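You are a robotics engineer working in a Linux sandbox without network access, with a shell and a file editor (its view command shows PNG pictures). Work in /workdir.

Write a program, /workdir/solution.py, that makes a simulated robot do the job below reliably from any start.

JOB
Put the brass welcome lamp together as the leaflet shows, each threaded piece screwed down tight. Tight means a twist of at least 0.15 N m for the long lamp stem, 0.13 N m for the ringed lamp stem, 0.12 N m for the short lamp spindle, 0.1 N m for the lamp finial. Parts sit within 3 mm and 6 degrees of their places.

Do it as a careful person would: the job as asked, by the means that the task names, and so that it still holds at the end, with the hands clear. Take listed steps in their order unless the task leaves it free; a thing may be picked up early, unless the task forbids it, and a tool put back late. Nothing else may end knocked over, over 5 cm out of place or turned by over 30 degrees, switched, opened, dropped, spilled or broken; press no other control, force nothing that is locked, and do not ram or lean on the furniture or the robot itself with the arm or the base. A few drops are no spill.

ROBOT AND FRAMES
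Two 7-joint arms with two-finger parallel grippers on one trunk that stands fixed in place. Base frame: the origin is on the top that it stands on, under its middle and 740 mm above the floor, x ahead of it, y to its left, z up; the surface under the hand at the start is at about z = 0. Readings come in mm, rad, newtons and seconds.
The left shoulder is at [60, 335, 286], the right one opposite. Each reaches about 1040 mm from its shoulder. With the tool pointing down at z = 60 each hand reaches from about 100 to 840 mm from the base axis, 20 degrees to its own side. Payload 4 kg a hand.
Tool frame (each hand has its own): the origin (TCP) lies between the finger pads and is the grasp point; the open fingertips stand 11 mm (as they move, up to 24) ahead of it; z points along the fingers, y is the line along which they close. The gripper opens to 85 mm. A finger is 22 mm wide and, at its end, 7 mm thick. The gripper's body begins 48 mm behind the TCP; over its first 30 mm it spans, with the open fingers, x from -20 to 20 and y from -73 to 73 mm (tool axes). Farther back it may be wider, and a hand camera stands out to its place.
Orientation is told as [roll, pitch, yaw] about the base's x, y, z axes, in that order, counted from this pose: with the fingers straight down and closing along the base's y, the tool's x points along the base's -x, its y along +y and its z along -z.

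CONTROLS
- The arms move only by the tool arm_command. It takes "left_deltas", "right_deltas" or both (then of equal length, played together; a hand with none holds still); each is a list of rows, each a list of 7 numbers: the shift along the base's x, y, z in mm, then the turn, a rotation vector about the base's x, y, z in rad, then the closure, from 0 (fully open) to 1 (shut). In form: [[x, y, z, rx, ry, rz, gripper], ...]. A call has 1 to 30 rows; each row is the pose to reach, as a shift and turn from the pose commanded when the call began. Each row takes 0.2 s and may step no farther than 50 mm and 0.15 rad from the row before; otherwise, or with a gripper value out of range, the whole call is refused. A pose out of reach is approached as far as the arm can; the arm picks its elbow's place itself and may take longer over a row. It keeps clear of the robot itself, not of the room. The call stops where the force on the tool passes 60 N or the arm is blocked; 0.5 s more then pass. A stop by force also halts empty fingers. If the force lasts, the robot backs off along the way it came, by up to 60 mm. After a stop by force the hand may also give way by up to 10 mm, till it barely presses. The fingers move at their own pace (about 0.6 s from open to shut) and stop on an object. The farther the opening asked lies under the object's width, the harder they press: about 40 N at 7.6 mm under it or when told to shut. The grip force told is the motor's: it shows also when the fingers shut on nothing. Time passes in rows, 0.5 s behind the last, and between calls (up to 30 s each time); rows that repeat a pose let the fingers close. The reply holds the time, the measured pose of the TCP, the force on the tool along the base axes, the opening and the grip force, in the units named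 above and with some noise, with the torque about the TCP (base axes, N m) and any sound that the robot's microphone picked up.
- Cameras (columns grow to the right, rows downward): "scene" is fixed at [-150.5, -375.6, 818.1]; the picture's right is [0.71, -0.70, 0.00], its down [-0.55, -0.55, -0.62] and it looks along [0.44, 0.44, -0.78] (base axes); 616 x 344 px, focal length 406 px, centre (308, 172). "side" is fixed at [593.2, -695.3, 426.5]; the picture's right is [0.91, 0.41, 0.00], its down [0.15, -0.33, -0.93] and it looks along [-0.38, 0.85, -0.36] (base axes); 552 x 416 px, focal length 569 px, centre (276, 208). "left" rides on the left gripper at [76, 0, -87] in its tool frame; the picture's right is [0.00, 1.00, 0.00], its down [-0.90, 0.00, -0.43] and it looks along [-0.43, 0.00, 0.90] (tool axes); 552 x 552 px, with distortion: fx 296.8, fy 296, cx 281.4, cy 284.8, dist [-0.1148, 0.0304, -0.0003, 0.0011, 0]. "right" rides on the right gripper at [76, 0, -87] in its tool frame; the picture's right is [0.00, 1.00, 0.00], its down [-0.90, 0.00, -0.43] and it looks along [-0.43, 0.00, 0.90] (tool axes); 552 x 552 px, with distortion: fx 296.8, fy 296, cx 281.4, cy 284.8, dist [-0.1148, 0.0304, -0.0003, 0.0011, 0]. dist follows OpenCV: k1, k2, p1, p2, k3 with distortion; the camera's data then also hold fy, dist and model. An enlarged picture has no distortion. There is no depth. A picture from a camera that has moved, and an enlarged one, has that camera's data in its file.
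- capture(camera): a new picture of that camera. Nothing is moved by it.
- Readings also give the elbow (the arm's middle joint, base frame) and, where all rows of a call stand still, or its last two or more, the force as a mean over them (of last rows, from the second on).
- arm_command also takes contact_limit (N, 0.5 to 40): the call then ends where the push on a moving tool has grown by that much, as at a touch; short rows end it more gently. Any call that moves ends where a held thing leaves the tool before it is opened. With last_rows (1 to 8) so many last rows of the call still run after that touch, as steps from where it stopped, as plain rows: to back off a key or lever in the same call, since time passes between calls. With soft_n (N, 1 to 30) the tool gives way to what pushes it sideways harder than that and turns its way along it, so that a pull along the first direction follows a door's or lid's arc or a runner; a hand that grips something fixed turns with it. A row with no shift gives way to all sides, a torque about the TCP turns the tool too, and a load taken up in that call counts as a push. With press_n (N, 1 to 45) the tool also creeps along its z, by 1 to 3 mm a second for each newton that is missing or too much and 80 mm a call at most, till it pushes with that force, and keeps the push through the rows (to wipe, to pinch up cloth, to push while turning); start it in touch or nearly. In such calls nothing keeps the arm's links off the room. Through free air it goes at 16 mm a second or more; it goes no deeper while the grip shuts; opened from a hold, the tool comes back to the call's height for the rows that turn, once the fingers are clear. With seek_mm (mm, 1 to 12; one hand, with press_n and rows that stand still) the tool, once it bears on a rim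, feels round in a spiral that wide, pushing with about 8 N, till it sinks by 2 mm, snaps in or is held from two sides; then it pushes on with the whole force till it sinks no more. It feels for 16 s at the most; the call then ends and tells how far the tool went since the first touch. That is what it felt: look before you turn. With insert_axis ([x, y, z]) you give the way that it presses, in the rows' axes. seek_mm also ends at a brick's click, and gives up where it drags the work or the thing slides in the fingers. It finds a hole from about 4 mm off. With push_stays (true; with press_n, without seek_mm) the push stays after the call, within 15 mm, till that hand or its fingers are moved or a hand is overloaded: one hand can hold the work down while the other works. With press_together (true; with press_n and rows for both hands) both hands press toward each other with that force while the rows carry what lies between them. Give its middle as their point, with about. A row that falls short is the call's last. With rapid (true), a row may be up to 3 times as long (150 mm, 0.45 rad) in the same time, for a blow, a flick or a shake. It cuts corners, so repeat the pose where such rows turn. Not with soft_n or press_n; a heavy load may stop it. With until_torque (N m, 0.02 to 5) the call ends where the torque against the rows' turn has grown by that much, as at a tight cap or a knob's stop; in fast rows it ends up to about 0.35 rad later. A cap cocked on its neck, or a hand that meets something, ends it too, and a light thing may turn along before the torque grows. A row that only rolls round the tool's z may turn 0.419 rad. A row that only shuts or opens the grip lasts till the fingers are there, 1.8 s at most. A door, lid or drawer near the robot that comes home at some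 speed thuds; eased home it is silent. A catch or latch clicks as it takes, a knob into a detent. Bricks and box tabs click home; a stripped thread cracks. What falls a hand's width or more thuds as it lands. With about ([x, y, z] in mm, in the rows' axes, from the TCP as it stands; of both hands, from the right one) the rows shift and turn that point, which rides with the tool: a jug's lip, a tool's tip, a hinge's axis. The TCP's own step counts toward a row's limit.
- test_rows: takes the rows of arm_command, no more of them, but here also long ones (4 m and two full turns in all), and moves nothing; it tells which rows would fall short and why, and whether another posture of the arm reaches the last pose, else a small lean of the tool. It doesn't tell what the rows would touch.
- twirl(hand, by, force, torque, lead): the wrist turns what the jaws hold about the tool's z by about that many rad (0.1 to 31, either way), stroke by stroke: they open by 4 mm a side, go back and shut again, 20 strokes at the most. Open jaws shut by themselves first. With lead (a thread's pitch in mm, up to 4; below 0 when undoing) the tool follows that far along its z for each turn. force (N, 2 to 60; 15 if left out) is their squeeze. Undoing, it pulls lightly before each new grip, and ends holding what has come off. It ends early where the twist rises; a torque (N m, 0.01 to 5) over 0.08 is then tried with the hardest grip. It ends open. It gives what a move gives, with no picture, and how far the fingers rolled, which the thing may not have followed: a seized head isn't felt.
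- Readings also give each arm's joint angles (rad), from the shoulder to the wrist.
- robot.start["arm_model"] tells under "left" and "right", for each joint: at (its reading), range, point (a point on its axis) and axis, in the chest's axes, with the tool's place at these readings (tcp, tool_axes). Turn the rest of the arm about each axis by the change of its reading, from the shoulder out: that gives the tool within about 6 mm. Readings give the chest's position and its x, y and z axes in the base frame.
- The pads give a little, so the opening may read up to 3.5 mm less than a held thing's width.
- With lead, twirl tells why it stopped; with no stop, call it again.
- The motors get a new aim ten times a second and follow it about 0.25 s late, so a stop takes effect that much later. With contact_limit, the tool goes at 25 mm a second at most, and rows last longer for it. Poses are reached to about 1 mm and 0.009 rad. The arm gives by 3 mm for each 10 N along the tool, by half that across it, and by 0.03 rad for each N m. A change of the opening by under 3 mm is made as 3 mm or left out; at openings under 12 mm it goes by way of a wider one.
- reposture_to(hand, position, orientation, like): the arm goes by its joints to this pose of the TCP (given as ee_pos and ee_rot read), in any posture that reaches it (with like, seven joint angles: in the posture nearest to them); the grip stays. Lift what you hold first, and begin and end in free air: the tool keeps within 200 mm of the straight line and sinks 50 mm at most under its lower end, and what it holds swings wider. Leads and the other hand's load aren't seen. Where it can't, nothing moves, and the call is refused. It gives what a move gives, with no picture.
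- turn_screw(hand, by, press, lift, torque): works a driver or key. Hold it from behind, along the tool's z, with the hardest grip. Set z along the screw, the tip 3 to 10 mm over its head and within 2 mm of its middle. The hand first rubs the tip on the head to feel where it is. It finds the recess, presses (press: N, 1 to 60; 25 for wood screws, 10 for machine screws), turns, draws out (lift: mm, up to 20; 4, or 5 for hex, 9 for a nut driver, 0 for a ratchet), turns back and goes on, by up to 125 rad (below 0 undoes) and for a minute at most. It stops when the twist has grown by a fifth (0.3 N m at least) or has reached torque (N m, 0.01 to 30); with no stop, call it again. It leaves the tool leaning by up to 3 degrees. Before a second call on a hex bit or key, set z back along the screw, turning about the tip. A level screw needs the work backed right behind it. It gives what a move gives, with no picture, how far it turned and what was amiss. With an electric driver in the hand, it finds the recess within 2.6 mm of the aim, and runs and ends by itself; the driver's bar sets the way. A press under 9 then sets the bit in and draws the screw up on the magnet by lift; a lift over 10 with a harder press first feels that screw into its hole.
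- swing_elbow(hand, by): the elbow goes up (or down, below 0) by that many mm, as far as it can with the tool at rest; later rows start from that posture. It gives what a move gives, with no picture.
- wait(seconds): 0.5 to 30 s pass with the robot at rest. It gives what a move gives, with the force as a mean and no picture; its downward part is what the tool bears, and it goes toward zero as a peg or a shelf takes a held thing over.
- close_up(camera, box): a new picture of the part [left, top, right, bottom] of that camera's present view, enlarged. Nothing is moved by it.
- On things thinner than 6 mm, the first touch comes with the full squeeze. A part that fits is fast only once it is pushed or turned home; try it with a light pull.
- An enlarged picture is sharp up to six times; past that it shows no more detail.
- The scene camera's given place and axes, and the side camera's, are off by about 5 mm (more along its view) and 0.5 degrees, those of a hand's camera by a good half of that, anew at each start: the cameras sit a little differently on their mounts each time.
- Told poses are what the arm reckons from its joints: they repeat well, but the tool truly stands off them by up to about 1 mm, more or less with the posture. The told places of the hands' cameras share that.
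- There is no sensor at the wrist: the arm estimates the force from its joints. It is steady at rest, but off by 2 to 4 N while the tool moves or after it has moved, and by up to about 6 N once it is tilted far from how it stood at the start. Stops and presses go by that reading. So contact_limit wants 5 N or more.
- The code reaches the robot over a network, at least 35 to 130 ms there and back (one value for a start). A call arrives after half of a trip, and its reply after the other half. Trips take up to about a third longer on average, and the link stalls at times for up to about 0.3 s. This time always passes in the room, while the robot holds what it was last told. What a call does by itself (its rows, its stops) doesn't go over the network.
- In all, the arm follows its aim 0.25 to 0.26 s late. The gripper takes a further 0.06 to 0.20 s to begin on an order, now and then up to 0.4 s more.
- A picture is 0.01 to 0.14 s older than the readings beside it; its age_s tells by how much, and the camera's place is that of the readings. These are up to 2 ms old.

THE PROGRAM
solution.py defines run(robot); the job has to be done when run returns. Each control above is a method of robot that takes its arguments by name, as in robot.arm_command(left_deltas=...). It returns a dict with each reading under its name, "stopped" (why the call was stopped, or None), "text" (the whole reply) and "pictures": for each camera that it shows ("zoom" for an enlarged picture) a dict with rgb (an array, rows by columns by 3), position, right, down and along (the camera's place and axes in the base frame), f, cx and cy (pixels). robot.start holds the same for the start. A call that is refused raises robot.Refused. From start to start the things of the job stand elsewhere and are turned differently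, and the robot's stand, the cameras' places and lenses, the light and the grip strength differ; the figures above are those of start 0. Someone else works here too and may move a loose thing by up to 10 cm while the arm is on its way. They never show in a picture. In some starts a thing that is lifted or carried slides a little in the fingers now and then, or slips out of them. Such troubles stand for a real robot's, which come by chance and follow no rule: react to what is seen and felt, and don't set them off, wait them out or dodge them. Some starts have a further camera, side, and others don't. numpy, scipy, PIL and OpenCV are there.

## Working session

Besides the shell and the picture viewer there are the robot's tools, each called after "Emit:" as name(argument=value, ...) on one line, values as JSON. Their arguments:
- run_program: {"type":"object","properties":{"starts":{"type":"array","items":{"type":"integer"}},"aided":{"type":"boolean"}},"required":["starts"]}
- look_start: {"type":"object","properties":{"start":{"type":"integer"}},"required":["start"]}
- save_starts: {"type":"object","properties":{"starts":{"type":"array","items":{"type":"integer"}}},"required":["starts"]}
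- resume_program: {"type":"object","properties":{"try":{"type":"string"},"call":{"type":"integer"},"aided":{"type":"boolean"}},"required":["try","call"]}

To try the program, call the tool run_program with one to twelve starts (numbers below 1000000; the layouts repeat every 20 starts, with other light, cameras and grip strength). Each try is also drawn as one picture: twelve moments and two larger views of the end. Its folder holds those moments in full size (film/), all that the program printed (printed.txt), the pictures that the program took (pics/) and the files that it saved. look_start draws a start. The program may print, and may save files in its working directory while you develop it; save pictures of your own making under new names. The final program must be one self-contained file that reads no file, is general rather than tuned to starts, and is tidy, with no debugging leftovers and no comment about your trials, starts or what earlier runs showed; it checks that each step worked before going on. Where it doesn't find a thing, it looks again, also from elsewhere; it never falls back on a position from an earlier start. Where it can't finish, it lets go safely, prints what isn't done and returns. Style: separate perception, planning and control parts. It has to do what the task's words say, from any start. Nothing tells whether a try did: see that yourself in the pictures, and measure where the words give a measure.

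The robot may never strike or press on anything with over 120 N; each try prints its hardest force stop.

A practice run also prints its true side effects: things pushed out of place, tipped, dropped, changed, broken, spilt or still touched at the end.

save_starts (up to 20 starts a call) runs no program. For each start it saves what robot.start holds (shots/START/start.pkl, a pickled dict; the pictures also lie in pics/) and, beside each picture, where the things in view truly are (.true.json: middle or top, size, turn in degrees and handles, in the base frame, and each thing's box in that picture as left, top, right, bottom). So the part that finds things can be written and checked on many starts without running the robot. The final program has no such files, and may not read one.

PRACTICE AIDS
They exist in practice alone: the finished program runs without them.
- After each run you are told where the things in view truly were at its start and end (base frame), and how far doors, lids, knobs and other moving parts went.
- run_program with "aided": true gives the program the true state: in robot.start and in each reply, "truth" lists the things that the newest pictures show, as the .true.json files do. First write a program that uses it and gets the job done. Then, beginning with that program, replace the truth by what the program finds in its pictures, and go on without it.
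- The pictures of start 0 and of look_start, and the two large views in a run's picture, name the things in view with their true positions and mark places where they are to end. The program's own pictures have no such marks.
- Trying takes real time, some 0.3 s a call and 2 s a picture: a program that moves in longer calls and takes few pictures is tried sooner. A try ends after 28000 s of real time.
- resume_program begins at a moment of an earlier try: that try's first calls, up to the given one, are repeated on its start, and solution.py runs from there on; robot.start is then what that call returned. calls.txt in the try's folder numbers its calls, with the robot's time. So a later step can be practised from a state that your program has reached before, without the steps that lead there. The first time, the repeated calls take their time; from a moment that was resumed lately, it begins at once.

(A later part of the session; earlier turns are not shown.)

```bash
cd /workdir && cat src/c_scene.py src/d_plan.py
```

```text
# The table is mapped in square cells, each with the height from which the air above it is free.
CELL = 4.0
MAP_CORNER = np.array([-100.0, -700.0])
CELLS = np.stack(np.meshgrid(np.arange(230), np.arange(350), indexing="ij"), -1) * CELL + MAP_CORNER
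UNSEEN_HEIGHT = 280.0


def grown(mask, pixels):
    return cv2.dilate(mask.astype(np.uint8), cv2.getStructuringElement(cv2.MORPH_ELLIPSE, (2 * pixels + 1,) * 2)) > 0


def table_pixels(view):
    """The pixels that have the colour which prevails on the table in front of the robot."""
    red, green, blue = cv2.split(cv2.GaussianBlur(view.rgb, (0, 0), 1.0))
    tints = [tint / (red + green + blue + 6) for tint in (red - blue, green - (red + blue) / 2)]
    middle = CELLS[55:130:2, 60:290:2].reshape(-1, 2)
    pixels = view.camera.project(np.column_stack([middle, np.zeros(len(middle))]))
    pixels = pixels[sample(view.hidden, pixels, outside=1) == 0]
    if len(pixels) < 50:
        return np.zeros(red.shape, bool)
    alike = [np.abs(tint - np.median(sample(tint, pixels))) < slack for tint, slack in zip(tints, (0.04, 0.024))]
    return (cv2.medianBlur((alike[0] & alike[1]).astype(np.uint8), 5) > 0) & (view.hidden == 0)


def free_heights(view, things):
    """For each cell, the lowest height through which the view shows the table or a known thing."""
    known = draw(view.camera, [body for thing in things for body in thing.bodies])
    free = (table_pixels(view) | (grown(known, 5) & (view.hidden == 0))).astype(np.uint8)
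    heights = np.full(CELLS.shape[:2], UNSEEN_HEIGHT)
    for z in np.arange(UNSEEN_HEIGHT - 20, -1, -20):
        points = np.dstack([CELLS, np.full(CELLS.shape[:2], z)])
        local = view.camera.pose.local(points)
        in_front = np.abs(local[..., :2]).max(-1) < 1.3 * local[..., 2]
        heights[in_front & (sample(free, view.camera.project(points)) > 0)] = z
    return heights


def brass_patches(view, known):
    """The patches of brass on the table that the known things don't account for."""
    explained = grown(draw(view.camera, [body for thing in known for body in thing.bodies]), 4)
    brass = (view.brassiness > BRASS_LEVEL + 0.03) & (view.hidden == 0) & ~explained
    table = table_pixels(view)
    count, labels, stats, centres = cv2.connectedComponentsWithStats(brass.astype(np.uint8))
    for label in range(1, count):
        place = view.camera.point_at(centres[label], 10)[0]
        if np.isnan(place).any() or stats[label, cv2.CC_STAT_AREA] < 250 * view.camera.pixels_per_mm(place) ** 2:
            continue
        patch = labels == label
        if table[grown(patch, 6) & ~grown(patch, 3)].mean() > 0.4:
            yield patch


def centroid(mask):
    moments = cv2.moments(mask.astype(np.uint8), binaryImage=True)
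    return np.array([moments["m10"], moments["m01"]]) / max(moments["m00"], 1)


def lay_over(view, patch, thing):
    """The thing moved to where it covers the patch, and how well it then overlaps with it."""
    level = thing.height / 4
    target = view.camera.point_at(centroid(patch), level)[0]
    thing = thing.at(at_height(target, 0))
    for _ in range(3):
        drawn = (draw(view.camera, thing.bodies) > 0) & (view.hidden == 0)
        overlap = (drawn & patch).sum() / (drawn | patch).sum()
        if not 0.4 < drawn.sum() / patch.sum() < 2.5:
            return thing, 0.0
        thing = thing.at(thing.place + target - view.camera.point_at(centroid(drawn), level)[0])
    return thing, overlap


def locate(view, thing, height_doubt, reach=8.0):
    """The thing where the view shows it, near where it was thought to be, and the fit."""
    def model(values, _):
        return view.camera, thing.at(values[:3], values[3]).bodies

    best = None
    for spin in (0.0, 0.42, -0.42) if BOWL in thing.pieces else (0.0,):
        fit = fit_outlines(model, [view], [*thing.place, thing.spin + spin], [10, 10, height_doubt, 0.5], reach)
        if best is None or fit.support > best.support:
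            best = fit
        if best.agreement > 0.95:
            break
    return thing.at(at_height(best.values, 0), best.values[3]), best


def find_mount_error(views, thing):
    """The error of a camera's told pose, from views of one thing from many sides; and the fit."""
    def model(values, view):
        return view.told.corrected(values[:6]), thing.at(at_height(values[6:], 0), values[8]).bodies

    start = [0] * 6 + [thing.place[0], thing.place[1], thing.spin]
    fit = fit_outlines(model, views, start, [3, 3, 4, 0.006, 0.006, 0.006, 10, 10, 0.3], 10.0)
    return fit.values[:6], fit


def find_hold(view, held, spread):
    """How the piece sits in the hand (a Body in the tool frame), and the fit."""
    def moved(values):
        return Body(held.piece, Pose(values[:3], turn(values[3:])) @ held.pose)

    def model(values, _):
        return view.camera, [Body(held.piece, view.tool @ moved(values).pose)]

    fit = fit_outlines(model, [view], np.zeros(6), spread, 2 * max(spread[:3]))
    return moved(fit.values), fit


def find_seating(view, lamp):
    """How far the lamp's top piece stands above its seat, how far it leans, and the fit."""
    def model(values, _):
        *below, top = lamp.at(values[:3], values[3]).bodies
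        pose = Pose(top.origin + values[4] * UP, turn((values[5], values[6], 0)) @ top.pose.axes)
        return view.camera, below + [Body(top.piece, pose)]

    fits = [fit_outlines(model, [view], [*lamp.place, lamp.spin + spin, 0, 0, 0], [4, 4, 0.3, 0.3, 4, 0.02, 0.02],
                         8.0, only=len(lamp.pieces) - 1)
            for spin in ((0.0, 0.42, -0.42) if BOWL in lamp.pieces else (0.0,))]
    fit = max(fits, key=lambda each: each.matched)
    return fit.values[4], math.hypot(*fit.values[5:]), fit


# --------------------------------------------------------------------------------------------------
# Planning
# --------------------------------------------------------------------------------------------------

SIDES = {"left": 1, "right": -1}
TOOL_DOWN = np.diag([-1.0, 1.0, -1.0])
UPPER_ARM, FOREARM, WRIST_TO_TOOL = 420.8, 314.3, 309.6
FULL_OPENING = 85.0
TOP_HEIGHT = 350.0          # of the grasp point: the hand and its load pass over anything there


def shoulder(side):
    return np.array([60.0, 330.0 * SIDES[side], 286.0])


def bearing(side, point):
    """The direction in which the point lies from that side's shoulder."""
    return math.atan2(point[1] - shoulder(side)[1], point[0] - shoulder(side)[0])


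def tool_pose(side, position, roll=math.pi, tilt=0.0):
    """The hand pointing down at a position, tilted about the line along which it closes.

    Roll counts from the arm's direction: at pi the camera faces away from the shoulder and the
    wrist is in the middle of its range.
    """
    yaw = bearing(side, position) + roll
    return Pose(np.array(position, float), turn(yaw * UP) @ turn((0, tilt, 0)) @ TOOL_DOWN)


def lean_of(axis):
    """The rotation vector that tips the vertical into the given direction."""
    hinge = np.cross(UP, axis)
    return hinge * math.atan2(np.linalg.norm(hinge), axis[2]) / max(np.linalg.norm(hinge), 1e-9)


def roll_and_lean(side, pose):
    lean = lean_of(-pose.axes[:, 2])
    level = turn(-lean) @ pose.axes @ TOOL_DOWN
    return (math.atan2(level[1, 0], level[0, 0]) - bearing(side, pose.origin)) % (2 * math.pi), lean


def upright_joints(side, pose):
    """The joint angles for a hand that points down with the elbow straight above the arm."""
    out, up = gap(pose.origin, shoulder(side)), pose.origin[2] + WRIST_TO_TOOL - shoulder(side)[2]
    elbow = math.acos((out ** 2 + up ** 2 - UPPER_ARM ** 2 - FOREARM ** 2) / (2 * UPPER_ARM * FOREARM))
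    pitch = math.atan2(out, up) - math.atan2(FOREARM * math.sin(elbow), UPPER_ARM + FOREARM * math.cos(elbow))
    sign, roll = SIDES[side], roll_and_lean(side, pose)[0]
    return [-sign * bearing(side, pose.origin), pitch, 0.0, elbow, 0.0, math.pi - pitch - elbow, sign * (math.pi - roll)]


def reach_margin(side, pose):
    """By how much the pose lies within what the arm reaches with ease; below 0 it doesn't."""
    wrist = pose.apply((0, 0, -WRIST_TO_TOOL))
    stretch = np.linalg.norm(wrist - shoulder(side))
    across = -SIDES[side] * min(pose.origin[1], wrist[1], key=lambda y: SIDES[side] * y)
    return min(stretch - 256, 715 - stretch, gap(wrist, shoulder(side)) - 150, 260 - across)


def sweep(side, start, end, start_roll=None):
    """Close-set poses from start to end, on a curve round the shoulder, within the wrist's range."""
    (roll, lean), (end_roll, end_lean) = roll_and_lean(side, start), roll_and_lean(side, end)
    firsts, lasts = (np.array([gap(pose.origin, shoulder(side)), bearing(side, pose.origin), pose.origin[2], r, *tip])
                     for pose, r, tip in ((start, roll if start_roll is None else start_roll, lean),
                                          (end, end_roll, end_lean)))
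    count = 2 + int(gap(start.origin, end.origin) / 15 + abs(lasts[3] - firsts[3]) / 0.15)
    poses = []
    for radius, direction, z, roll, *lean in np.linspace(firsts, lasts, count):
        position = at_height(shoulder(side) + radius * heading(direction), z)
        poses.append(Pose(position, turn(lean) @ tool_pose(side, position, roll).axes))
    return poses


def turn_between(first, second):
    return Rotation.from_matrix(second.axes @ first.axes.T).as_rotvec()


def paced(poses, step):
    """The rows for a way through the poses that sets off and arrives gently."""
    pairs = list(zip(poses, poses[1:]))
    efforts = np.cumsum([0] + [max(np.linalg.norm(b.origin - a.origin) / step,
                                   np.linalg.norm(turn_between(a, b)) / 0.14, 1e-6) for a, b in pairs])
    if efforts[-1] < 1e-3:
        return []
    times = np.linspace(0, 1, math.ceil(4 / 3 * efforts[-1]) + 1)[1:]
    shares = (2 * np.minimum(times, 0.25) ** 2 + np.clip(times - 0.25, 0, 0.5)
              + 0.125 - 2 * np.minimum(1 - times, 0.25) ** 2) * 4 / 3
    rows = []
    for index in np.interp(shares * efforts[-1], efforts, np.arange(len(poses))):
        whole = min(int(index), len(pairs) - 1)
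        (a, b), part = pairs[whole], index - whole
        rows.append(Pose(a.origin + part * (b.origin - a.origin), turn(part * turn_between(a, b)) @ a.axes))
    return rows


def hand_points(opening, held=None):
    """Points in the tool frame all over the outside of the hand, the wrist and what it holds."""
    camera_parts = ((66, 97, -14, 14, -118, -80), (35, 78, -45, 45, -165, -138), (-55, -25, -18, 18, -120, -82))
    points = [(x, y, z) for x0, x1, y0, y1, z0, z1 in hand_boxes(opening) + camera_parts
              for x in np.linspace(x0, x1, 3) for y in np.linspace(y0, y1, int((y1 - y0) / 15) + 2) for z in (z0, z1)]
    points += [radius * heading(angle) + z * UP for angle in RING_ANGLES[::8]
               for radius, z in ((38, -78), (38, -145), (37, -200), (55, -250), (55, -310))]
    if held:
        points += list(held.rings()[:, ::6].reshape(-1, 3))
    return np.array(points, float)


class Room:
    """The free space over the table, with the given things standing in it."""

    LAYER = 10.0

    def __init__(self, heights, things):
        heights = heights.astype(np.float32)
        columns = [(body.origin, radius + body.piece.spouts * (radius > 40), body.origin[2] + z)
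                   for thing in things for body in thing.bodies for radius, z in body.piece.profile]
        columns += [(shoulder(side), 50, 345) for side in SIDES] + [((0, 0), 35, 1000)]
        for centre, radius, top in sorted(columns, key=lambda column: column[2]):
            disc = np.zeros(heights.shape, np.uint8)
            cell = np.round((np.array(centre[:2]) - MAP_CORNER) / CELL * 16).astype(int)
            cv2.circle(disc, (int(cell[1]), int(cell[0])), int(radius / CELL * 16), 1, -1, shift=4)
            heights = np.where(disc > 0, np.maximum(heights, top), heights)
        self.distances = np.stack([cv2.distanceTransform((heights <= z).astype(np.uint8), cv2.DIST_L2, 5)
                                   for z in np.arange(0, 360, self.LAYER)])

    def clearance(self, points):
        """How far the points (along the last axis but one) stay from all that reaches up to them."""
        layers = np.clip((points[..., 2] - 4) // self.LAYER, 0, len(self.distances) - 1).astype(int)
        cells = np.round((points[..., :2] - MAP_CORNER) / CELL).astype(int)
        cells = np.clip(cells, 0, np.array(self.distances.shape[1:]) - 1)
        return self.distances[layers, cells[..., 0], cells[..., 1]].min(-1) * CELL - CELL / 2

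    def route(self, side, start, goal, points, start_roll):
        """Three legs from start to goal: up, across like a string drawn over what is between, down."""
        poses = sweep(side, start, goal, start_roll)
        lifts = np.arange(0, TOP_HEIGHT + 1, 10.0)
        needed = []
        for pose in poses:
            tried = Pose(at_height(pose.origin, -18), pose.axes).apply(points) + lifts[:, None, None] * UP
            room = self.clearance(tried)
            clear = (room >= min(20, room[-1])) & (tried[..., 2].min(1) > 0)
            needed.append(max(lifts[np.argmax(clear)], pose.origin[2]))
        needed = maximum_filter(np.array(needed), 3, mode="nearest")
        taut = needed.copy()
        for first in range(len(poses)):
            for last in range(first + 2, len(poses)):
                chord = np.linspace(needed[first], needed[last], last - first + 1)
                taut[first:last + 1] = np.maximum(taut[first:last + 1], chord)
        across = [Pose(at_height(pose.origin, z), pose.axes) for pose, z in zip(poses, taut)]
        return [start, across[0]], across, [across[-1], goal]


ROLLS = math.pi + np.arange(-10, 11) * 0.25
TILTS = (0.0, 0.17, -0.17, 0.3, -0.3, 0.45, -0.45)
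FINGER_PLAY = 18.0          # how much wider than a piece the fingers open round it


@dataclass(frozen=True)
class Grasp:
    """A way to take a standing piece from above."""
    side: str
    piece: Piece
    roll: float
    tilt: float

    def pose(self, place):
        axes = tool_pose(self.side, place, self.roll, self.tilt).axes
        pad_middle = at_height(place, self.piece.grip_height - 12 + 11 * abs(math.sin(self.tilt)))
        return Pose(pad_middle - 12 * axes[:, 2], axes)

    def viewpoint(self, place):
        """Where the hand stops over the piece to look at it."""
        pose = self.pose(place)
        return pose.shifted(max(self.piece.height + 42 - pose.origin[2], 45) * UP)


def ranked_grasps(room, side, piece, place, tilts=(0.0,), least=4.0):
    """The grasps in reach that leave the hand that much room, the most comfortable first."""
    points = hand_points(piece.grip_width + FINGER_PLAY)
    ranked = []
    for tilt in tilts:
        for roll in ROLLS:
            grasp = Grasp(side, piece, roll, tilt)
            pose = grasp.pose(place)
            if min(reach_margin(side, pose), reach_margin(side, grasp.viewpoint(place))) > 0:
                clearance = room.clearance(pose.apply(points))
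                if clearance >= least:
                    ranked.append((min(clearance, 22) - 4 * abs(roll - math.pi) - 30 * abs(tilt), grasp))
    return [grasp for _, grasp in sorted(ranked, key=lambda entry: -entry[0])]


def building_room(room, side, place):
    """How much room the hand has to put the lamp together at the place; below 0 it can't."""
    points = hand_points(50)
    heights = (seat_height(DISH) + DISH.grip_height, seat_height(FINIAL) + FINIAL.grip_height + 45)
    reach = min(reach_margin(side, tool_pose(side, at_height(place, z))) for z in heights)
    turning = at_height(place, seat_height(LONG_STEM) + LONG_STEM.grip_height)
    return min(reach, min(room.clearance(tool_pose(side, turning, roll).apply(points)) for roll in ROLLS[::2]) - 5)


def places_near(point, within=450.0):
    """Places on the table in front of the robot, the nearest to the point first."""
    places = np.array([(x, y, 0.0) for x in np.arange(160, 561, 20) for y in np.arange(-420, 421, 20)])
    distances = np.linalg.norm(places - at_height(point, 0), axis=1)
    return places[np.argsort(distances)][np.sort(distances) < within]


def viewpoints(room, side, thing, ahead, height, rolls, points):
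    """Level poses at a height that have the thing that far along the tool's x, where there is room."""
    for roll in rolls:
        over = tool_pose(side, at_height(thing.place, height), roll)
        pose = over.shifted(-ahead * over.axes[:, 0])
        in_range = abs(roll_and_lean(side, pose)[0] - math.pi) < 2.6
        if in_range and reach_margin(side, pose) > 0 and room.clearance(pose.apply(points) - 8 * UP) > 10:
            yield pose


def carrying_pose(side, held, place, roll):
    """The tool's pose that puts the held piece upright with its bottom at the place."""
    level = tool_pose(side, place, roll).axes
    axes = turn(-lean_of(level @ held.pose.axes[:, 2])) @ level
    return Pose(np.array(place, float) - axes @ held.origin, axes)
```

```bash
cd /workdir && cat src/f_arm.py; cat dev/hooks.py dev/build.py dev/load.py
```

```text
# --------------------------------------------------------------------------------------------------
# Control: one arm
# --------------------------------------------------------------------------------------------------

TIGHTENING_TORQUE = 0.3     # N m


class Arm:
    """One arm with its gripper and its camera."""

    def __init__(self, robot, side):
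        self.robot, self.side = robot, side
        self.mount = np.zeros(6)        # the error of the camera's told pose
        self.calibrated = False
        self.closure = 0.0
        self.held = None                # a Body in the tool frame
        self.reading = robot.start
        self.aim, self.aim_readings = self.pose, 1
        camera = Camera.of(robot.start["pictures"][side])
        self.rig = replace(camera, pose=self.pose.inverse() @ camera.pose)

    def read(self, name):
        return self.reading[f"{self.side}_{name}"]

    @property
    def pose(self):
        axes = Rotation.from_euler("xyz", self.read("ee_rot")).as_matrix() @ TOOL_DOWN
        return Pose(np.array(self.read("ee_pos"), float), axes)

    @property
    def opening(self):
        return float(self.read("grip_width"))

    @property
    def roll(self):
        """The hand's roll, in the turn that the wrist joint is really in."""
        by_joint = math.pi - SIDES[self.side] * self.read("joint angles")[6]
        return by_joint + wrap(roll_and_lean(self.side, self.aim)[0] - by_joint)

    @property
    def load(self):
        return Body(self.held.piece, self.pose @ self.held.pose) if self.held else None

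    def _note(self, reply, aim=None):
        """Takes a reply's readings. The aim is known as the running mean of the poses reached."""
        self.reading = reply
        if aim is None or np.linalg.norm(self.pose.origin - aim.origin) > 4:
            self.aim, self.aim_readings = self.pose, 1
            return reply
        self.aim_readings = min(self.aim_readings + 1, 8)
        self.aim = Pose(aim.origin + (self.pose.origin - aim.origin) / self.aim_readings,
                        turn(turn_between(aim, self.pose) / self.aim_readings) @ aim.axes)
        return reply

    def _rows(self, poses):
        return [[*(pose.origin - self.aim.origin).tolist(), *turn_between(self.aim, pose).tolist(), self.closure]
                for pose in poses]

    def _command(self, poses, **options):
        """Plays the poses in one call, and tells why it stopped early, if it did."""
        reply = self.robot.arm_command(**{f"{self.side}_deltas": self._rows(poses)}, **options)
        stopped = reply["stopped"] or ("out of reach" if "out of reach" in reply["text"] else None)
        self._note(reply, None if stopped else poses[-1])
        return stopped

    def _paced(self, legs):
        return [row for leg in legs for row in paced(leg, 30.0 if self.held else 45.0)] + [legs[-1][-1]]

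    def follow(self, *legs):
        """Runs through each leg's poses, slowing down between the legs."""
        rows = self._paced(legs)
        while rows:
            turned = np.cumsum([np.linalg.norm(turn_between(a, b)) for a, b in zip([self.aim] + rows, rows[:30])])
            count = int(np.searchsorted(turned, 3.0))
            stopped = self._command(rows[:count])
            if stopped:
                raise Trouble(f"the {self.side} arm stopped on its way: {stopped}")
            rows = rows[count:]

    def move(self, goal):
        self.follow([self.aim, goal])

    def can_follow(self, *legs):
        rows = self._paced(legs)
        chosen = rows[::-math.ceil(len(rows) / 28)][::-1]
        return "fall short" not in self.robot.test_rows(**{f"{self.side}_deltas": self._rows(chosen)})["text"]

    def settle(self, goal, slack=0.25):
        """Brings the tool to the goal's x and y more closely than a plain move does."""
        self.move(goal)
        for _ in range(4):
            error = at_height(self.pose.origin - goal.origin, 0)
            if np.linalg.norm(error) < slack:
                break
            self.move(self.aim.shifted(-0.6 * error))

    def feel_to(self, goal, limit, step=4.0):
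        """Goes straight to the goal unless it touches something first. Tells whether it touched."""
        while True:
            start = self.aim.origin
            count = max(1, math.ceil(np.linalg.norm(goal.origin - start) / step))
            poses = [Pose(start + (goal.origin - start) * (k + 1) / count, goal.axes) for k in range(min(count, 30))]
            if self._command(poses, contact_limit=limit):
                return True
            if count <= 30:
                return False

    def set_opening(self, opening):
        self.closure = float(np.clip(1 - opening / FULL_OPENING, 0, 1))
        self._command([self.aim] * 2)

    def stand_upright(self, pose):
        """Goes to the pose by the joints, with the elbow straight above the arm."""
        orientation = Rotation.from_matrix(pose.axes @ TOOL_DOWN).as_euler("xyz")
        self._note(self.robot.reposture_to(hand=self.side, position=pose.origin.tolist(),
                                           orientation=orientation.tolist(), like=upright_joints(self.side, pose)))

    def raise_elbow(self):
        """Brings the elbow back up when it has wandered far to one side."""
        if abs(self.read("joint angles")[2]) > 0.6:
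            top = shoulder(self.side)[2] + UPPER_ARM * math.cos(upright_joints(self.side, self.aim)[1])
            rise = top - self.read("elbow")[2] - 4
            if rise > 5:
                self._note(self.robot.swing_elbow(hand=self.side, by=float(rise)))

    def twirl(self, angle, lead):
        """Screws what is between the fingers down. Tells how far they rolled and why they stopped."""
        reply = self._note(self.robot.twirl(hand=self.side, by=angle, force=15, torque=TIGHTENING_TORQUE, lead=lead))
        self.held = None
        self.closure = float(np.clip(1 - self.opening / FULL_OPENING, 0, 1))
        return float(reply["fingers rolled"]), reply["stopped"]

    def camera_at(self, pose):
        return replace(self.rig, pose=pose @ self.rig.pose).corrected(self.mount)

    def look(self):
        picture = self.robot.capture(camera=self.side)["pictures"][self.side]
        return View(picture, self.pose, self.opening, self.mount, self.load)

    def look_closely(self, bodies, margin=8.0, past_load=True):
        """An enlarged picture of where the bodies are thought to be."""
        camera = self.camera_at(self.pose)
        pixels = np.vstack([camera.project(body.rings()).reshape(-1, 2) for body in bodies])
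        low, high = np.clip(pixels.min(0), 0, PICTURE_SIZE), np.clip(pixels.max(0), 0, PICTURE_SIZE)
        half = int(np.clip((high - low).max() / 2 + margin * camera.pixels_per_mm(bodies[-1].origin), 46, 276))
        column, row = np.clip((low + high) / 2, half, PICTURE_SIZE - half).astype(int).tolist()
        reply = self.robot.close_up(camera=self.side, box=[column - half, row - half, column + half, row + half])
        return View(reply["pictures"]["zoom"], self.pose, self.opening, self.mount, self.load if past_load else None)
# ---- development hooks (not part of the final program)
import pickle, traceback
DEV = {"views": [], "tag": "", "truth": {}}
_vinit = View.__init__
def _vkeep(self, picture, tool, opening, mount, held=None):
    _vinit(self, picture, tool, opening, mount, held)
    p = {k: v for k, v in picture.items() if k != "rgb"}
    p["png"] = cv2.imencode(".png", picture["rgb"][:, :, ::-1])[1].tobytes()
    job = DEV.get("job")
    DEV["views"].append(dict(picture=p, tool=(tool.origin, tool.axes), opening=opening, mount=mount.copy(), tag=DEV["tag"],
        side=job.active.side if job and job.active else None,
        held=(job.active.held.piece.name, job.active.held.origin, job.active.held.pose.axes) if job and job.active and job.active.held else None,
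        things={k.name: (len(t.pieces), t.place, t.spin) for k, t in job.things.items() if k not in job.missing} if job else None))
View.__init__ = _vkeep
class _Robot:
    def __init__(s, r): s.r = r; s.start = r.start; s.Refused = r.Refused; s.clock = 0
    def __getattr__(s, n):
        def call(**kw):
            rep = getattr(s.r, n)(**kw)
            s.clock = rep.get("clock", s.clock)
            for t in rep.get("truth") or []: DEV["truth"][t["name"]] = t
            ex = [l for l in rep["text"].split("\n") if any(w in l for w in ("heard", "leant", "out of reach", "fall short", "left the", "slid")) or (l.startswith("stopped") and "twist" not in l and "contact_limit" not in kw)]
            if ex: print(f"   [{s.clock:.0f}] {n}: {' | '.join(ex)[:260]}")
            return rep
        return call
def _r(x, n=1): return np.round(np.array(x, float), n).tolist()
def _wrap(name, after=None):
    f = getattr(Job, name)
    def g(self, *a, **k):
        old = DEV["tag"]; DEV["tag"] = old + "/" + name
        try: out = f(self, *a, **k)
        finally: DEV["tag"] = old
        if after: print(f"[{self.robot.clock:.0f} v{len(DEV['views'])}] {name} {after(self, out, *a, **k)}")
        return out
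    setattr(Job, name, g)
def _err(key, thing):
    t = DEV["truth"].get(key.name)
    return _r(thing.place[:2] - t["centre"][:2]) if t else ""
_wrap("look_around", lambda s, o, arm: f"{arm.side} {_r(arm.pose.origin, 0)} missing {[k.name for k in s.missing]}")
_wrap("calibrate", lambda s, o, side: f"{side} {_r(s.arms[side].mount[:3], 2)} {_r(s.arms[side].mount[3:] * 1000)}")
_wrap("spot", lambda s, o, arm, key, *a: f"{key.name} {_r(s.things[key].place[:2], 2)} {_err(key, s.things[key])} {DEV['fit']}")
_wrap("pick_up", lambda s, o, g: f"{o.side} {o.piece.name} roll {o.roll:.2f} tilt {o.tilt} held {_r(s.active.held.origin, 2)} w {s.active.opening} F {s.active.read('grasp_force')}")
_wrap("check_hold", lambda s, o, arm: f"slid {o} {_r(arm.held.origin, 2)} axis {_r(arm.held.pose.axes[:2, 2], 3)} free {DEV['hold'][-1 if o else -2]}")
_wrap("put_down", lambda s, o, *a: "done")
for _n in ("put_on", "tighten", "inspect", "search"): _wrap(_n)
_wrap("add", lambda s, o, piece: f"{piece.name} DONE")
_loc = locate
def locate(*a, **k):
    t, f = _loc(*a, **k); DEV["fit"] = f"z {f.values[2]:.2f} sup {f.support:.2f}/{f.agreement:.2f}"; return t, f
_fh = find_hold
def find_hold(*a, **k):
    t, f = _fh(*a, **k); DEV.setdefault("hold", []).append(f"{_r(f.values[:3], 2)} {_r(f.values[3:], 3)} sup {f.support:.2f}/{f.agreement:.2f}"); return t, f
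_jinit = Job.__init__
def _jkeep(self, robot): _jinit(self, robot); DEV["job"] = self
Job.__init__ = _jkeep
_run = run
def run(robot):
    try: _run(_Robot(robot))
    except Exception: traceback.print_exc(file=__import__("sys").stdout)
    finally:
        job = DEV.get("job")
        pickle.dump(dict(views=DEV["views"], heights=job.heights), open("dev.pkl", "wb"))
        print("-" * 1500 + "\nEND", job.robot.clock, [p.name for p in job.finished][-1])
import glob,sys
src=''.join(open(f).read() for f in sorted(glob.glob('/workdir/src/[a-y]_*.py')))
for f in sys.argv[1:]: src+='\n\n'+open(f).read()
open('/workdir/solution.py','w').write(src); compile(src,'solution.py','exec'); print(src.count('\n'),'lines')
import glob,types,sys
def load():
    src=''.join(open(f).read() for f in sorted(glob.glob('/workdir/src/[a-y]_*.py')))
    open('/workdir/tmp/_joined.py','w').write(src)
    m=types.ModuleType('S'); sys.modules['S']=m
    exec(compile(src,'/workdir/tmp/_joined.py','exec'),m.__dict__); return m
```

```bash
cd /workdir && cat src/g_job.py
```

```text
# --------------------------------------------------------------------------------------------------
# Control: the job
# --------------------------------------------------------------------------------------------------

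PARKING = (290.0, 400.0, 400.0)     # for the left hand; the right one's is its mirror image
SURVEY = ((180, 160), (300, 330), (430, 200), (530, 60))
FURTHER_SURVEY = ((300, 40), (200, -40), (420, -20), (480, 360), (230, 450), (300, 180))
ATTEMPTS = 6


def mirrored(side, point):
    return np.array([point[0], SIDES[side] * point[1], point[2]], float)


class Job:
    """What is known of the table, and the steps that put the lamp together."""

    def __init__(self, robot):
        self.robot = robot
        self.arms = {side: Arm(robot, side) for side in SIDES}
        self.active = None
        self.heights = np.full(CELLS.shape[:2], UNSEEN_HEIGHT)
        self.things = {piece: Thing((piece,), np.zeros(3)) for piece in PIECES}     # by their lowest piece
        self.missing = set(PIECES)
        self.last_seen = {}
        self.finished = [FOOT]

    # ---- what stands where

    @property
    def lamp(self):
        return self.things[FOOT]

    def known(self, *without):
        return [thing for key, thing in self.things.items() if key not in self.missing and key not in without]

    def room(self, *without):
        return Room(self.heights, self.known(*without))

    def lose(self, key, why):
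        self.missing.add(key)
        return Trouble(f"the {key.name} {why}")

    def found(self, thing):
        key = thing.pieces[0]
        self.things[key] = thing
        self.last_seen[key] = thing.place
        self.missing.discard(key)

    # ---- getting about

    def get_ready(self):
        for arm in self.arms.values():
            arm.move(arm.aim.shifted(max(380 - arm.aim.origin[2], 0) * UP))
        for side in sorted(SIDES, key=lambda side: -SIDES[side] * self.arms[side].aim.origin[1]):
            self.arms[side].stand_upright(tool_pose(side, mirrored(side, PARKING)))

    def route(self, arm, goal, room=None):
        points = hand_points(arm.opening, arm.held)
        return (room or self.room()).route(arm.side, arm.aim, goal, points, arm.roll)

    def park(self):
        if self.active:
            self.active.follow(*self.route(self.active, tool_pose(self.active.side, mirrored(self.active.side, PARKING))))
            self.active.raise_elbow()
            self.active = None

    def use(self, side):
        """The arm of that side, with the other one out of its way."""
        if self.active is not self.arms[side]:
            self.park()
            self.active = self.arms[side]
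        return self.active

    def travel(self, arm, goals):
        """Goes to the first of the goals that the arm can get to, and tells its index (or None)."""
        room = self.room()
        for index, goal in enumerate(goals):
            legs = self.route(arm, goal, room)
            if arm.can_follow(*legs):
                arm.follow(*legs)
                arm.raise_elbow()
                return index
        return None

    # ---- looking

    def look_around(self, arm):
        """Takes a wide picture, and a closer look at each patch of brass that is not yet known."""
        wide = arm.look()
        for patch in brass_patches(wide, self.known()):
            guesses = sorted((lay_over(wide, patch, thing) for thing in self.things.values()), key=lambda g: -g[1])
            guesses = [thing for thing, overlap in guesses if overlap > max(0.55, guesses[0][1] - 0.2)]
            if not guesses:
                continue
            close = arm.look_closely([body for thing in guesses for body in thing.bodies])
            doubt = 1.0 if arm.calibrated else 4.0
            (thing, fit), *others = sorted((locate(close, thing, doubt) for thing in guesses), key=lambda f: -f[1].support)
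            if fit.good and fit.support > 0.6 and all(other.support < fit.support - 0.15 for _, other in others):
                self.found(thing)
        return wide

    def search(self, wanted, whole_table=False):
        """Looks from above until the wanted things are found: where they last stood, then all over."""
        sides = sorted(SIDES, key=lambda side: self.arms[side] is not self.active)
        stations = []
        for place in (self.last_seen[key] for key in wanted if key in self.last_seen):
            for side in sides:
                toward = heading(bearing(side, place))
                stations += [(side, at_height(place - back * toward, 320)) for back in (30, -40)]
        first = [(side, mirrored(side, (x, y, TOP_HEIGHT))) for side in sides for x, y in SURVEY]
        stations += first + [(side, mirrored(side, (x, y, TOP_HEIGHT))) for side in sides[::-1] for x, y in FURTHER_SURVEY]
        views = []
        for side, position in stations:
            if not self.missing & set(wanted) and (not whole_table or len(views) >= len(first)):
                break
            pose = tool_pose(side, position, math.pi - bearing(side, position))
            if reach_margin(side, pose) > 0 and self.travel(self.use(side), [pose]) is not None:
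                views.append(self.look_around(self.active))
        for view in views:
            self.heights = np.minimum(self.heights, free_heights(view, self.known()))
        if self.missing & set(wanted):
            raise Trouble("not found: " + ", ".join(key.name for key in wanted if key in self.missing))

    def spot(self, arm, key, reach=8.0):
        """Measures anew where a thing stands that is in view of the arm's camera."""
        view = arm.look_closely(self.things[key].bodies, reach + 4)
        thing, fit = locate(view, self.things[key], 0.5 if arm.calibrated else 4.0, reach)
        if not fit.good:
            raise self.lose(key, "is not where it was")
        self.found(thing)
        return view

    def calibrate(self, side):
        """Finds the error of a hand camera's told pose by looking at one thing from all sides."""
        room, points = self.room(), hand_points(FULL_OPENING)

        def stations(thing):
            low = max(thing.height + 50, 115)
            return [pose for roll in (math.pi - 2.1, math.pi, math.pi + 2.1)
                    for ahead, height in ((76, low), (-10, low), (20, min(low + 145, 380)))
                    for pose in islice(viewpoints(room, side, thing, ahead, height,
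                                                  roll + np.array([0, 0.3, -0.3, 0.6, -0.6]), points), 1)]

        plans = {thing.pieces[0]: stations(thing) for thing in self.known()}
        key = max(plans, key=lambda key: len(plans[key]) + 2.5 * (key is FOOT) + key.radius / 50)
        arm, views = self.use(side), []
        arm.set_opening(FULL_OPENING)
        for pose in plans[key]:
            if self.travel(arm, [pose]) is not None:
                views.append(self.spot(arm, key, 12.0))
        mount, fit = find_mount_error(views, self.things[key]) if len(views) >= 5 else (None, None)
        if fit is None or fit.agreement < 0.9:
            raise Trouble(f"the {side} camera could not be calibrated")
        arm.mount, arm.calibrated = mount, True
        self.found(self.things[key].at(at_height(fit.values[6:], 0), fit.values[8]))

    def check_hold(self, arm):
        """Measures how the piece sits in the hand. Tells whether it has slid since it was taken."""
        view = arm.look_closely([arm.load], 10.0, past_load=False)
        held, fit = find_hold(view, arm.held, (4, 0.5, 5, 0.01, 0.15, 0.1))
        if not fit.good:
            raise Trouble(f"the {held.piece.name} is not seen in the hand")
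        slid = abs(fit.values[2]) > 1.0 or abs(fit.values[4]) > 0.03
        arm.held = held if slid else find_hold(view, arm.held, (1.5, 0.3, 0.25, 0.002, 0.004, 0.1))[0]
        return slid

    # ---- handling

    def pick_up(self, grasps):
        """Takes a standing piece with the first of the grasps that the arm can get to."""
        piece, arm = grasps[0].piece, self.use(grasps[0].side)
        arm.set_opening(FULL_OPENING)
        room, place = self.room(), self.things[piece].place
        grasp = next((grasp for grasp in grasps
                      if arm.can_follow(*self.route(arm, grasp.viewpoint(place), room),
                                        [grasp.viewpoint(place), grasp.pose(place)])), None)
        if grasp is None or self.travel(arm, [grasp.viewpoint(place)]) is None:
            raise Trouble(f"the {piece.name} is out of reach")
        self.spot(arm, piece)
        place = self.things[piece].place
        arm.set_opening(piece.grip_width + FINGER_PLAY)
        arm.move(grasp.viewpoint(place))
        try:
            if arm.feel_to(grasp.pose(place), 8.0):
                raise self.lose(piece, "or something near it is in the fingers' way")
            self.spot(arm, piece, 3.0)
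            arm.settle(grasp.pose(self.things[piece].place), 0.45)
            arm.set_opening(0)
            if abs(arm.opening - piece.grip_width + 0.8) > 3:
                raise self.lose(piece, "was not gripped")
        except Trouble:
            arm.set_opening(piece.grip_width + FINGER_PLAY)
            arm.move(grasp.viewpoint(place))
            raise
        stood = arm.pose.inverse() @ self.things[piece].bodies[0].pose
        arm.held = Body(piece, stood.shifted((0, -stood.origin[1], 0)))
        self.missing.add(piece)
        arm.move(arm.aim.shifted(25 * UP))
        return grasp

    def put_down(self, arm, places):
        """Stands the held piece on the table, at the first of the (place, roll) that it can get to."""
        piece = arm.held.piece
        index = self.travel(arm, (carrying_pose(arm.side, arm.held, place + 25 * UP, roll) for place, roll in places))
        if index is None:
            raise Trouble(f"there is nowhere to put the {piece.name}")
        place, roll = places[index]
        self.check_hold(arm)
        arm.move(carrying_pose(arm.side, arm.held, place + 12 * UP, roll))
        arm.feel_to(carrying_pose(arm.side, arm.held, place - 3 * UP, roll), 6.0, 2.0)
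        self.let_go(arm)

    def let_go(self, arm):
        """Opens the hand round the piece that now stands, and draws it up."""
        load = arm.load
        arm.set_opening(load.piece.grip_width + FINGER_PLAY)
        arm.held = None
        spin = math.atan2(load.pose.axes[1, 0], load.pose.axes[0, 0])
        self.found(Thing((load.piece,), at_height(load.origin, 0), spin))
        arm.move(arm.aim.shifted((load.origin[2] + load.piece.height + 42 - arm.aim.origin[2]) * UP))

    def builders(self, place):
        """The sides whose hands can put the lamp together at the place."""
        room = Room(self.heights, [])
        return [side for side in SIDES if building_room(room, side, place) >= 0]

    def room_at_turn(self, piece):
        """The room round the piece when its turn has come."""
        later = [thing for thing in self.known(FOOT) if PIECES.index(thing.pieces[0]) > PIECES.index(piece)]
        return Room(self.heights, later + [Thing(PIECES[:PIECES.index(piece)], self.lamp.place)])

    def relocate(self, piece, suits):
        """Moves a piece to the nearest free place for which suits(place) holds."""
        room, place = self.room(piece), self.things[piece].place
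        ways = [ranked_grasps(room, side, piece, place, TILTS, least) for least in (8.0, 0.0) for side in SIDES]
        for grasps in sorted(filter(None, ways[:2] if any(ways[:2]) else ways), key=lambda g: abs(g[0].tilt)):
            side = grasps[0].side
            grasps = [grasp for grasp in grasps if grasp.tilt == grasps[0].tilt]
            targets = list(islice(((spot, grasp.roll) for spot in places_near(place, 700)
                                   if room.clearance(spot[None]) > piece.radius + 25 and suits(spot)
                                   for grasp in ranked_grasps(room, side, piece, spot, [grasps[0].tilt], 12.0)[:1]), 8))
            if targets:
                if not self.arms[side].calibrated:
                    self.calibrate(side)
                self.pick_up(grasps)
                return self.put_down(self.active, targets)
        raise Trouble(f"the {piece.name} cannot be brought within reach")

    def make_room(self):
        """Moves the pieces that will be out of reach, or too near the lamp, when their turn comes."""
        if not self.builders(self.lamp.place) and len(self.lamp.pieces) == 1:
            bare = Room(self.heights, [])
            self.relocate(FOOT, lambda spot: max(building_room(bare, side, spot) for side in SIDES) > 15)
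        sides = self.builders(self.lamp.place)
        if not sides:
            raise Trouble("neither hand can work where the lamp stands")
        for piece in [thing.pieces[0] for thing in self.known(FOOT)]:
            room = self.room_at_turn(piece)

            def suits(spot, least=15.0):
                return (gap(spot, self.lamp.place) > DISH.radius + piece.radius + least
                        and any(ranked_grasps(room, side, piece, spot, least=least) for side in sides))

            if not suits(self.things[piece].place, 6.0):
                self.relocate(piece, suits)

    def fetch(self, piece):
        """Takes the piece up with a hand that can put it on the lamp."""
        room, place, bare = self.room(piece), self.things[piece].place, Room(self.heights, [])
        ways = filter(None, (ranked_grasps(room, side, piece, place) for side in self.builders(self.lamp.place)))
        grasps = max(ways, default=None,
                     key=lambda way: (self.arms[way[0].side].calibrated, self.arms[way[0].side] is self.active,
                                      building_room(bare, way[0].side, self.lamp.place)))
        if grasps is None:
            raise Trouble(f"the {piece.name} is out of reach")
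        if not self.arms[grasps[0].side].calibrated:
            self.calibrate(grasps[0].side)
        self.pick_up(grasps)
        return self.active

    def put_on(self, arm):
        """Lowers the held piece onto the lamp's stud, as far as it goes without turning."""
        piece, tip = arm.held.piece, self.lamp.height
        seat = seat_height(piece)
        rest = seat + 4 * piece.lead
        rolls = sorted(ROLLS, key=lambda roll: abs(roll - math.pi))
        for _ in range(3):
            height = max(tip + 22, 95) + piece.grip_height
            stations = list(viewpoints(self.room(), arm.side, self.lamp, 76, height, rolls, hand_points(50, arm.held)))
            stations += viewpoints(self.room(), arm.side, self.lamp, 35, height, rolls, hand_points(50, arm.held))
            if self.travel(arm, stations) is None:
                raise Trouble("the lamp is out of reach")
            self.spot(arm, FOOT)
            self.check_hold(arm)
            roll = roll_and_lean(arm.side, Pose(self.lamp.place, arm.aim.axes))[0]

            def over(z):
                return carrying_pose(arm.side, arm.held, at_height(self.lamp.place, z), roll)

            arm.follow([arm.aim, over(arm.load.origin[2])], [over(arm.load.origin[2]), over(tip + 10)])
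            arm.settle(over(tip + 2.5))
            arm.feel_to(arm.aim.shifted((seat - tip - 6) * UP), 10.0, 2.0)
            print("DEV depth", piece.name, np.round(arm.load.origin - at_height(self.lamp.place, seat), 2), arm.read("contact_force"))
            if arm.load.origin[2] < rest + 1.2:
                return
            arm.move(arm.aim.shifted((tip + 22 - arm.load.origin[2]) * UP))
        raise Trouble(f"the {piece.name} does not go onto the stud")

    def stacked(self, arm):
        """Notes that the held piece now belongs to the lamp."""
        load = arm.load
        spin = math.atan2(load.pose.axes[1, 0], load.pose.axes[0, 0]) if load.piece is BOWL else self.lamp.spin
        self.things[FOOT] = Thing(self.lamp.pieces + (load.piece,), self.lamp.place, spin)
        del self.things[load.piece]
        self.missing.discard(load.piece)

    def tighten(self, arm):
        """Screws the lamp's top piece down until it holds against the tightening torque twice."""
        piece, total, tight = self.lamp.pieces[-1], 0.0, 0
        while total < 45:
            rolled, stopped = arm.twirl(2.0 if tight else 7.0, piece.lead)
            print("DEV twirl", rolled, stopped, np.round(arm.pose.origin - at_height(self.lamp.place, seat_height(piece)), 1), np.round(roll_and_lean(arm.side, arm.pose)[1], 3), round(arm.roll, 2), arm.read("joint angles")[2])
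            if stopped and "torque" not in stopped:
                break
            total += max(abs(rolled), 1.0)
            tight = tight + 1 if stopped and (not tight or abs(rolled) < 0.5) else int(bool(stopped))
            if tight == 2:
                return
            arm.move(tool_pose(arm.side, at_height(self.lamp.place, arm.aim.origin[2]), arm.roll))
        raise Trouble(f"the {piece.name} does not come tight")

    def inspect(self, arm):
        """Looks at the lamp from the side and tells how far its top piece stands above its seat."""
        arm.move(arm.aim.shifted(max(self.lamp.height + 42 - arm.aim.origin[2], 0) * UP))
        arm.set_opening(FULL_OPENING)
        rolls = sorted(ROLLS, key=lambda roll: abs(roll - arm.roll))
        height = max(self.lamp.height + 42, 105)
        for ahead in (-95, -60):
            stations = list(viewpoints(self.room(), arm.side, self.lamp, ahead, height, rolls, hand_points(FULL_OPENING)))
            for _ in range(2):
                index = self.travel(arm, stations)
                if index is None:
                    break
                rise, lean, fit = find_seating(arm.look_closely(self.lamp.bodies), self.lamp)
                print("DEV seat", np.round(fit.values - [*self.lamp.place, self.lamp.spin, 0, 0, 0], 3), round(fit.support, 2), round(fit.agreement, 2), fit.points)
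                if fit.good:
                    self.found(self.lamp.at(at_height(fit.values, 0), fit.values[3]))
                    return rise, lean
                stations = [pose for pose in stations[index:] if np.linalg.norm(turn_between(pose, arm.aim)) > 0.9]
        raise Trouble(f"the {self.lamp.pieces[-1].name} is not seen on the lamp")

    def add(self, piece):
        """One step of the leaflet."""
        self.search([key for key in self.things if key in self.missing])
        self.make_room()
        arm = self.fetch(piece)
        self.put_on(arm)
        self.stacked(arm)
        if piece.lead:
            self.tighten(arm)
        else:
            arm.set_opening(piece.grip_width + FINGER_PLAY)
            arm.held = None
        rise, lean = self.inspect(arm)

    def recover(self):
        arm = self.active
        if arm and arm.held:
            piece = arm.held.piece
            room = self.room()
            places = list(islice(((spot, grasp.roll) for spot in places_near(self.last_seen[piece])
                                  if room.clearance(spot[None]) > piece.radius + 25
                                  for grasp in ranked_grasps(room, arm.side, piece, spot, least=12.0)[:1]), 8))
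            self.put_down(arm, places)

    def build(self):
        self.get_ready()
        self.search(PIECES, whole_table=True)
        for piece in PIECES[1:]:
            for attempt in range(ATTEMPTS):
                try:
                    self.add(piece)
                    self.finished.append(piece)
                    break
                except Trouble as trouble:
                    print(f"{piece.name}: {trouble}")
                    if piece in self.lamp.pieces:
                        break
                    self.recover()
            else:
                break
        self.park()


def run(robot):
    Job(robot).build()
```

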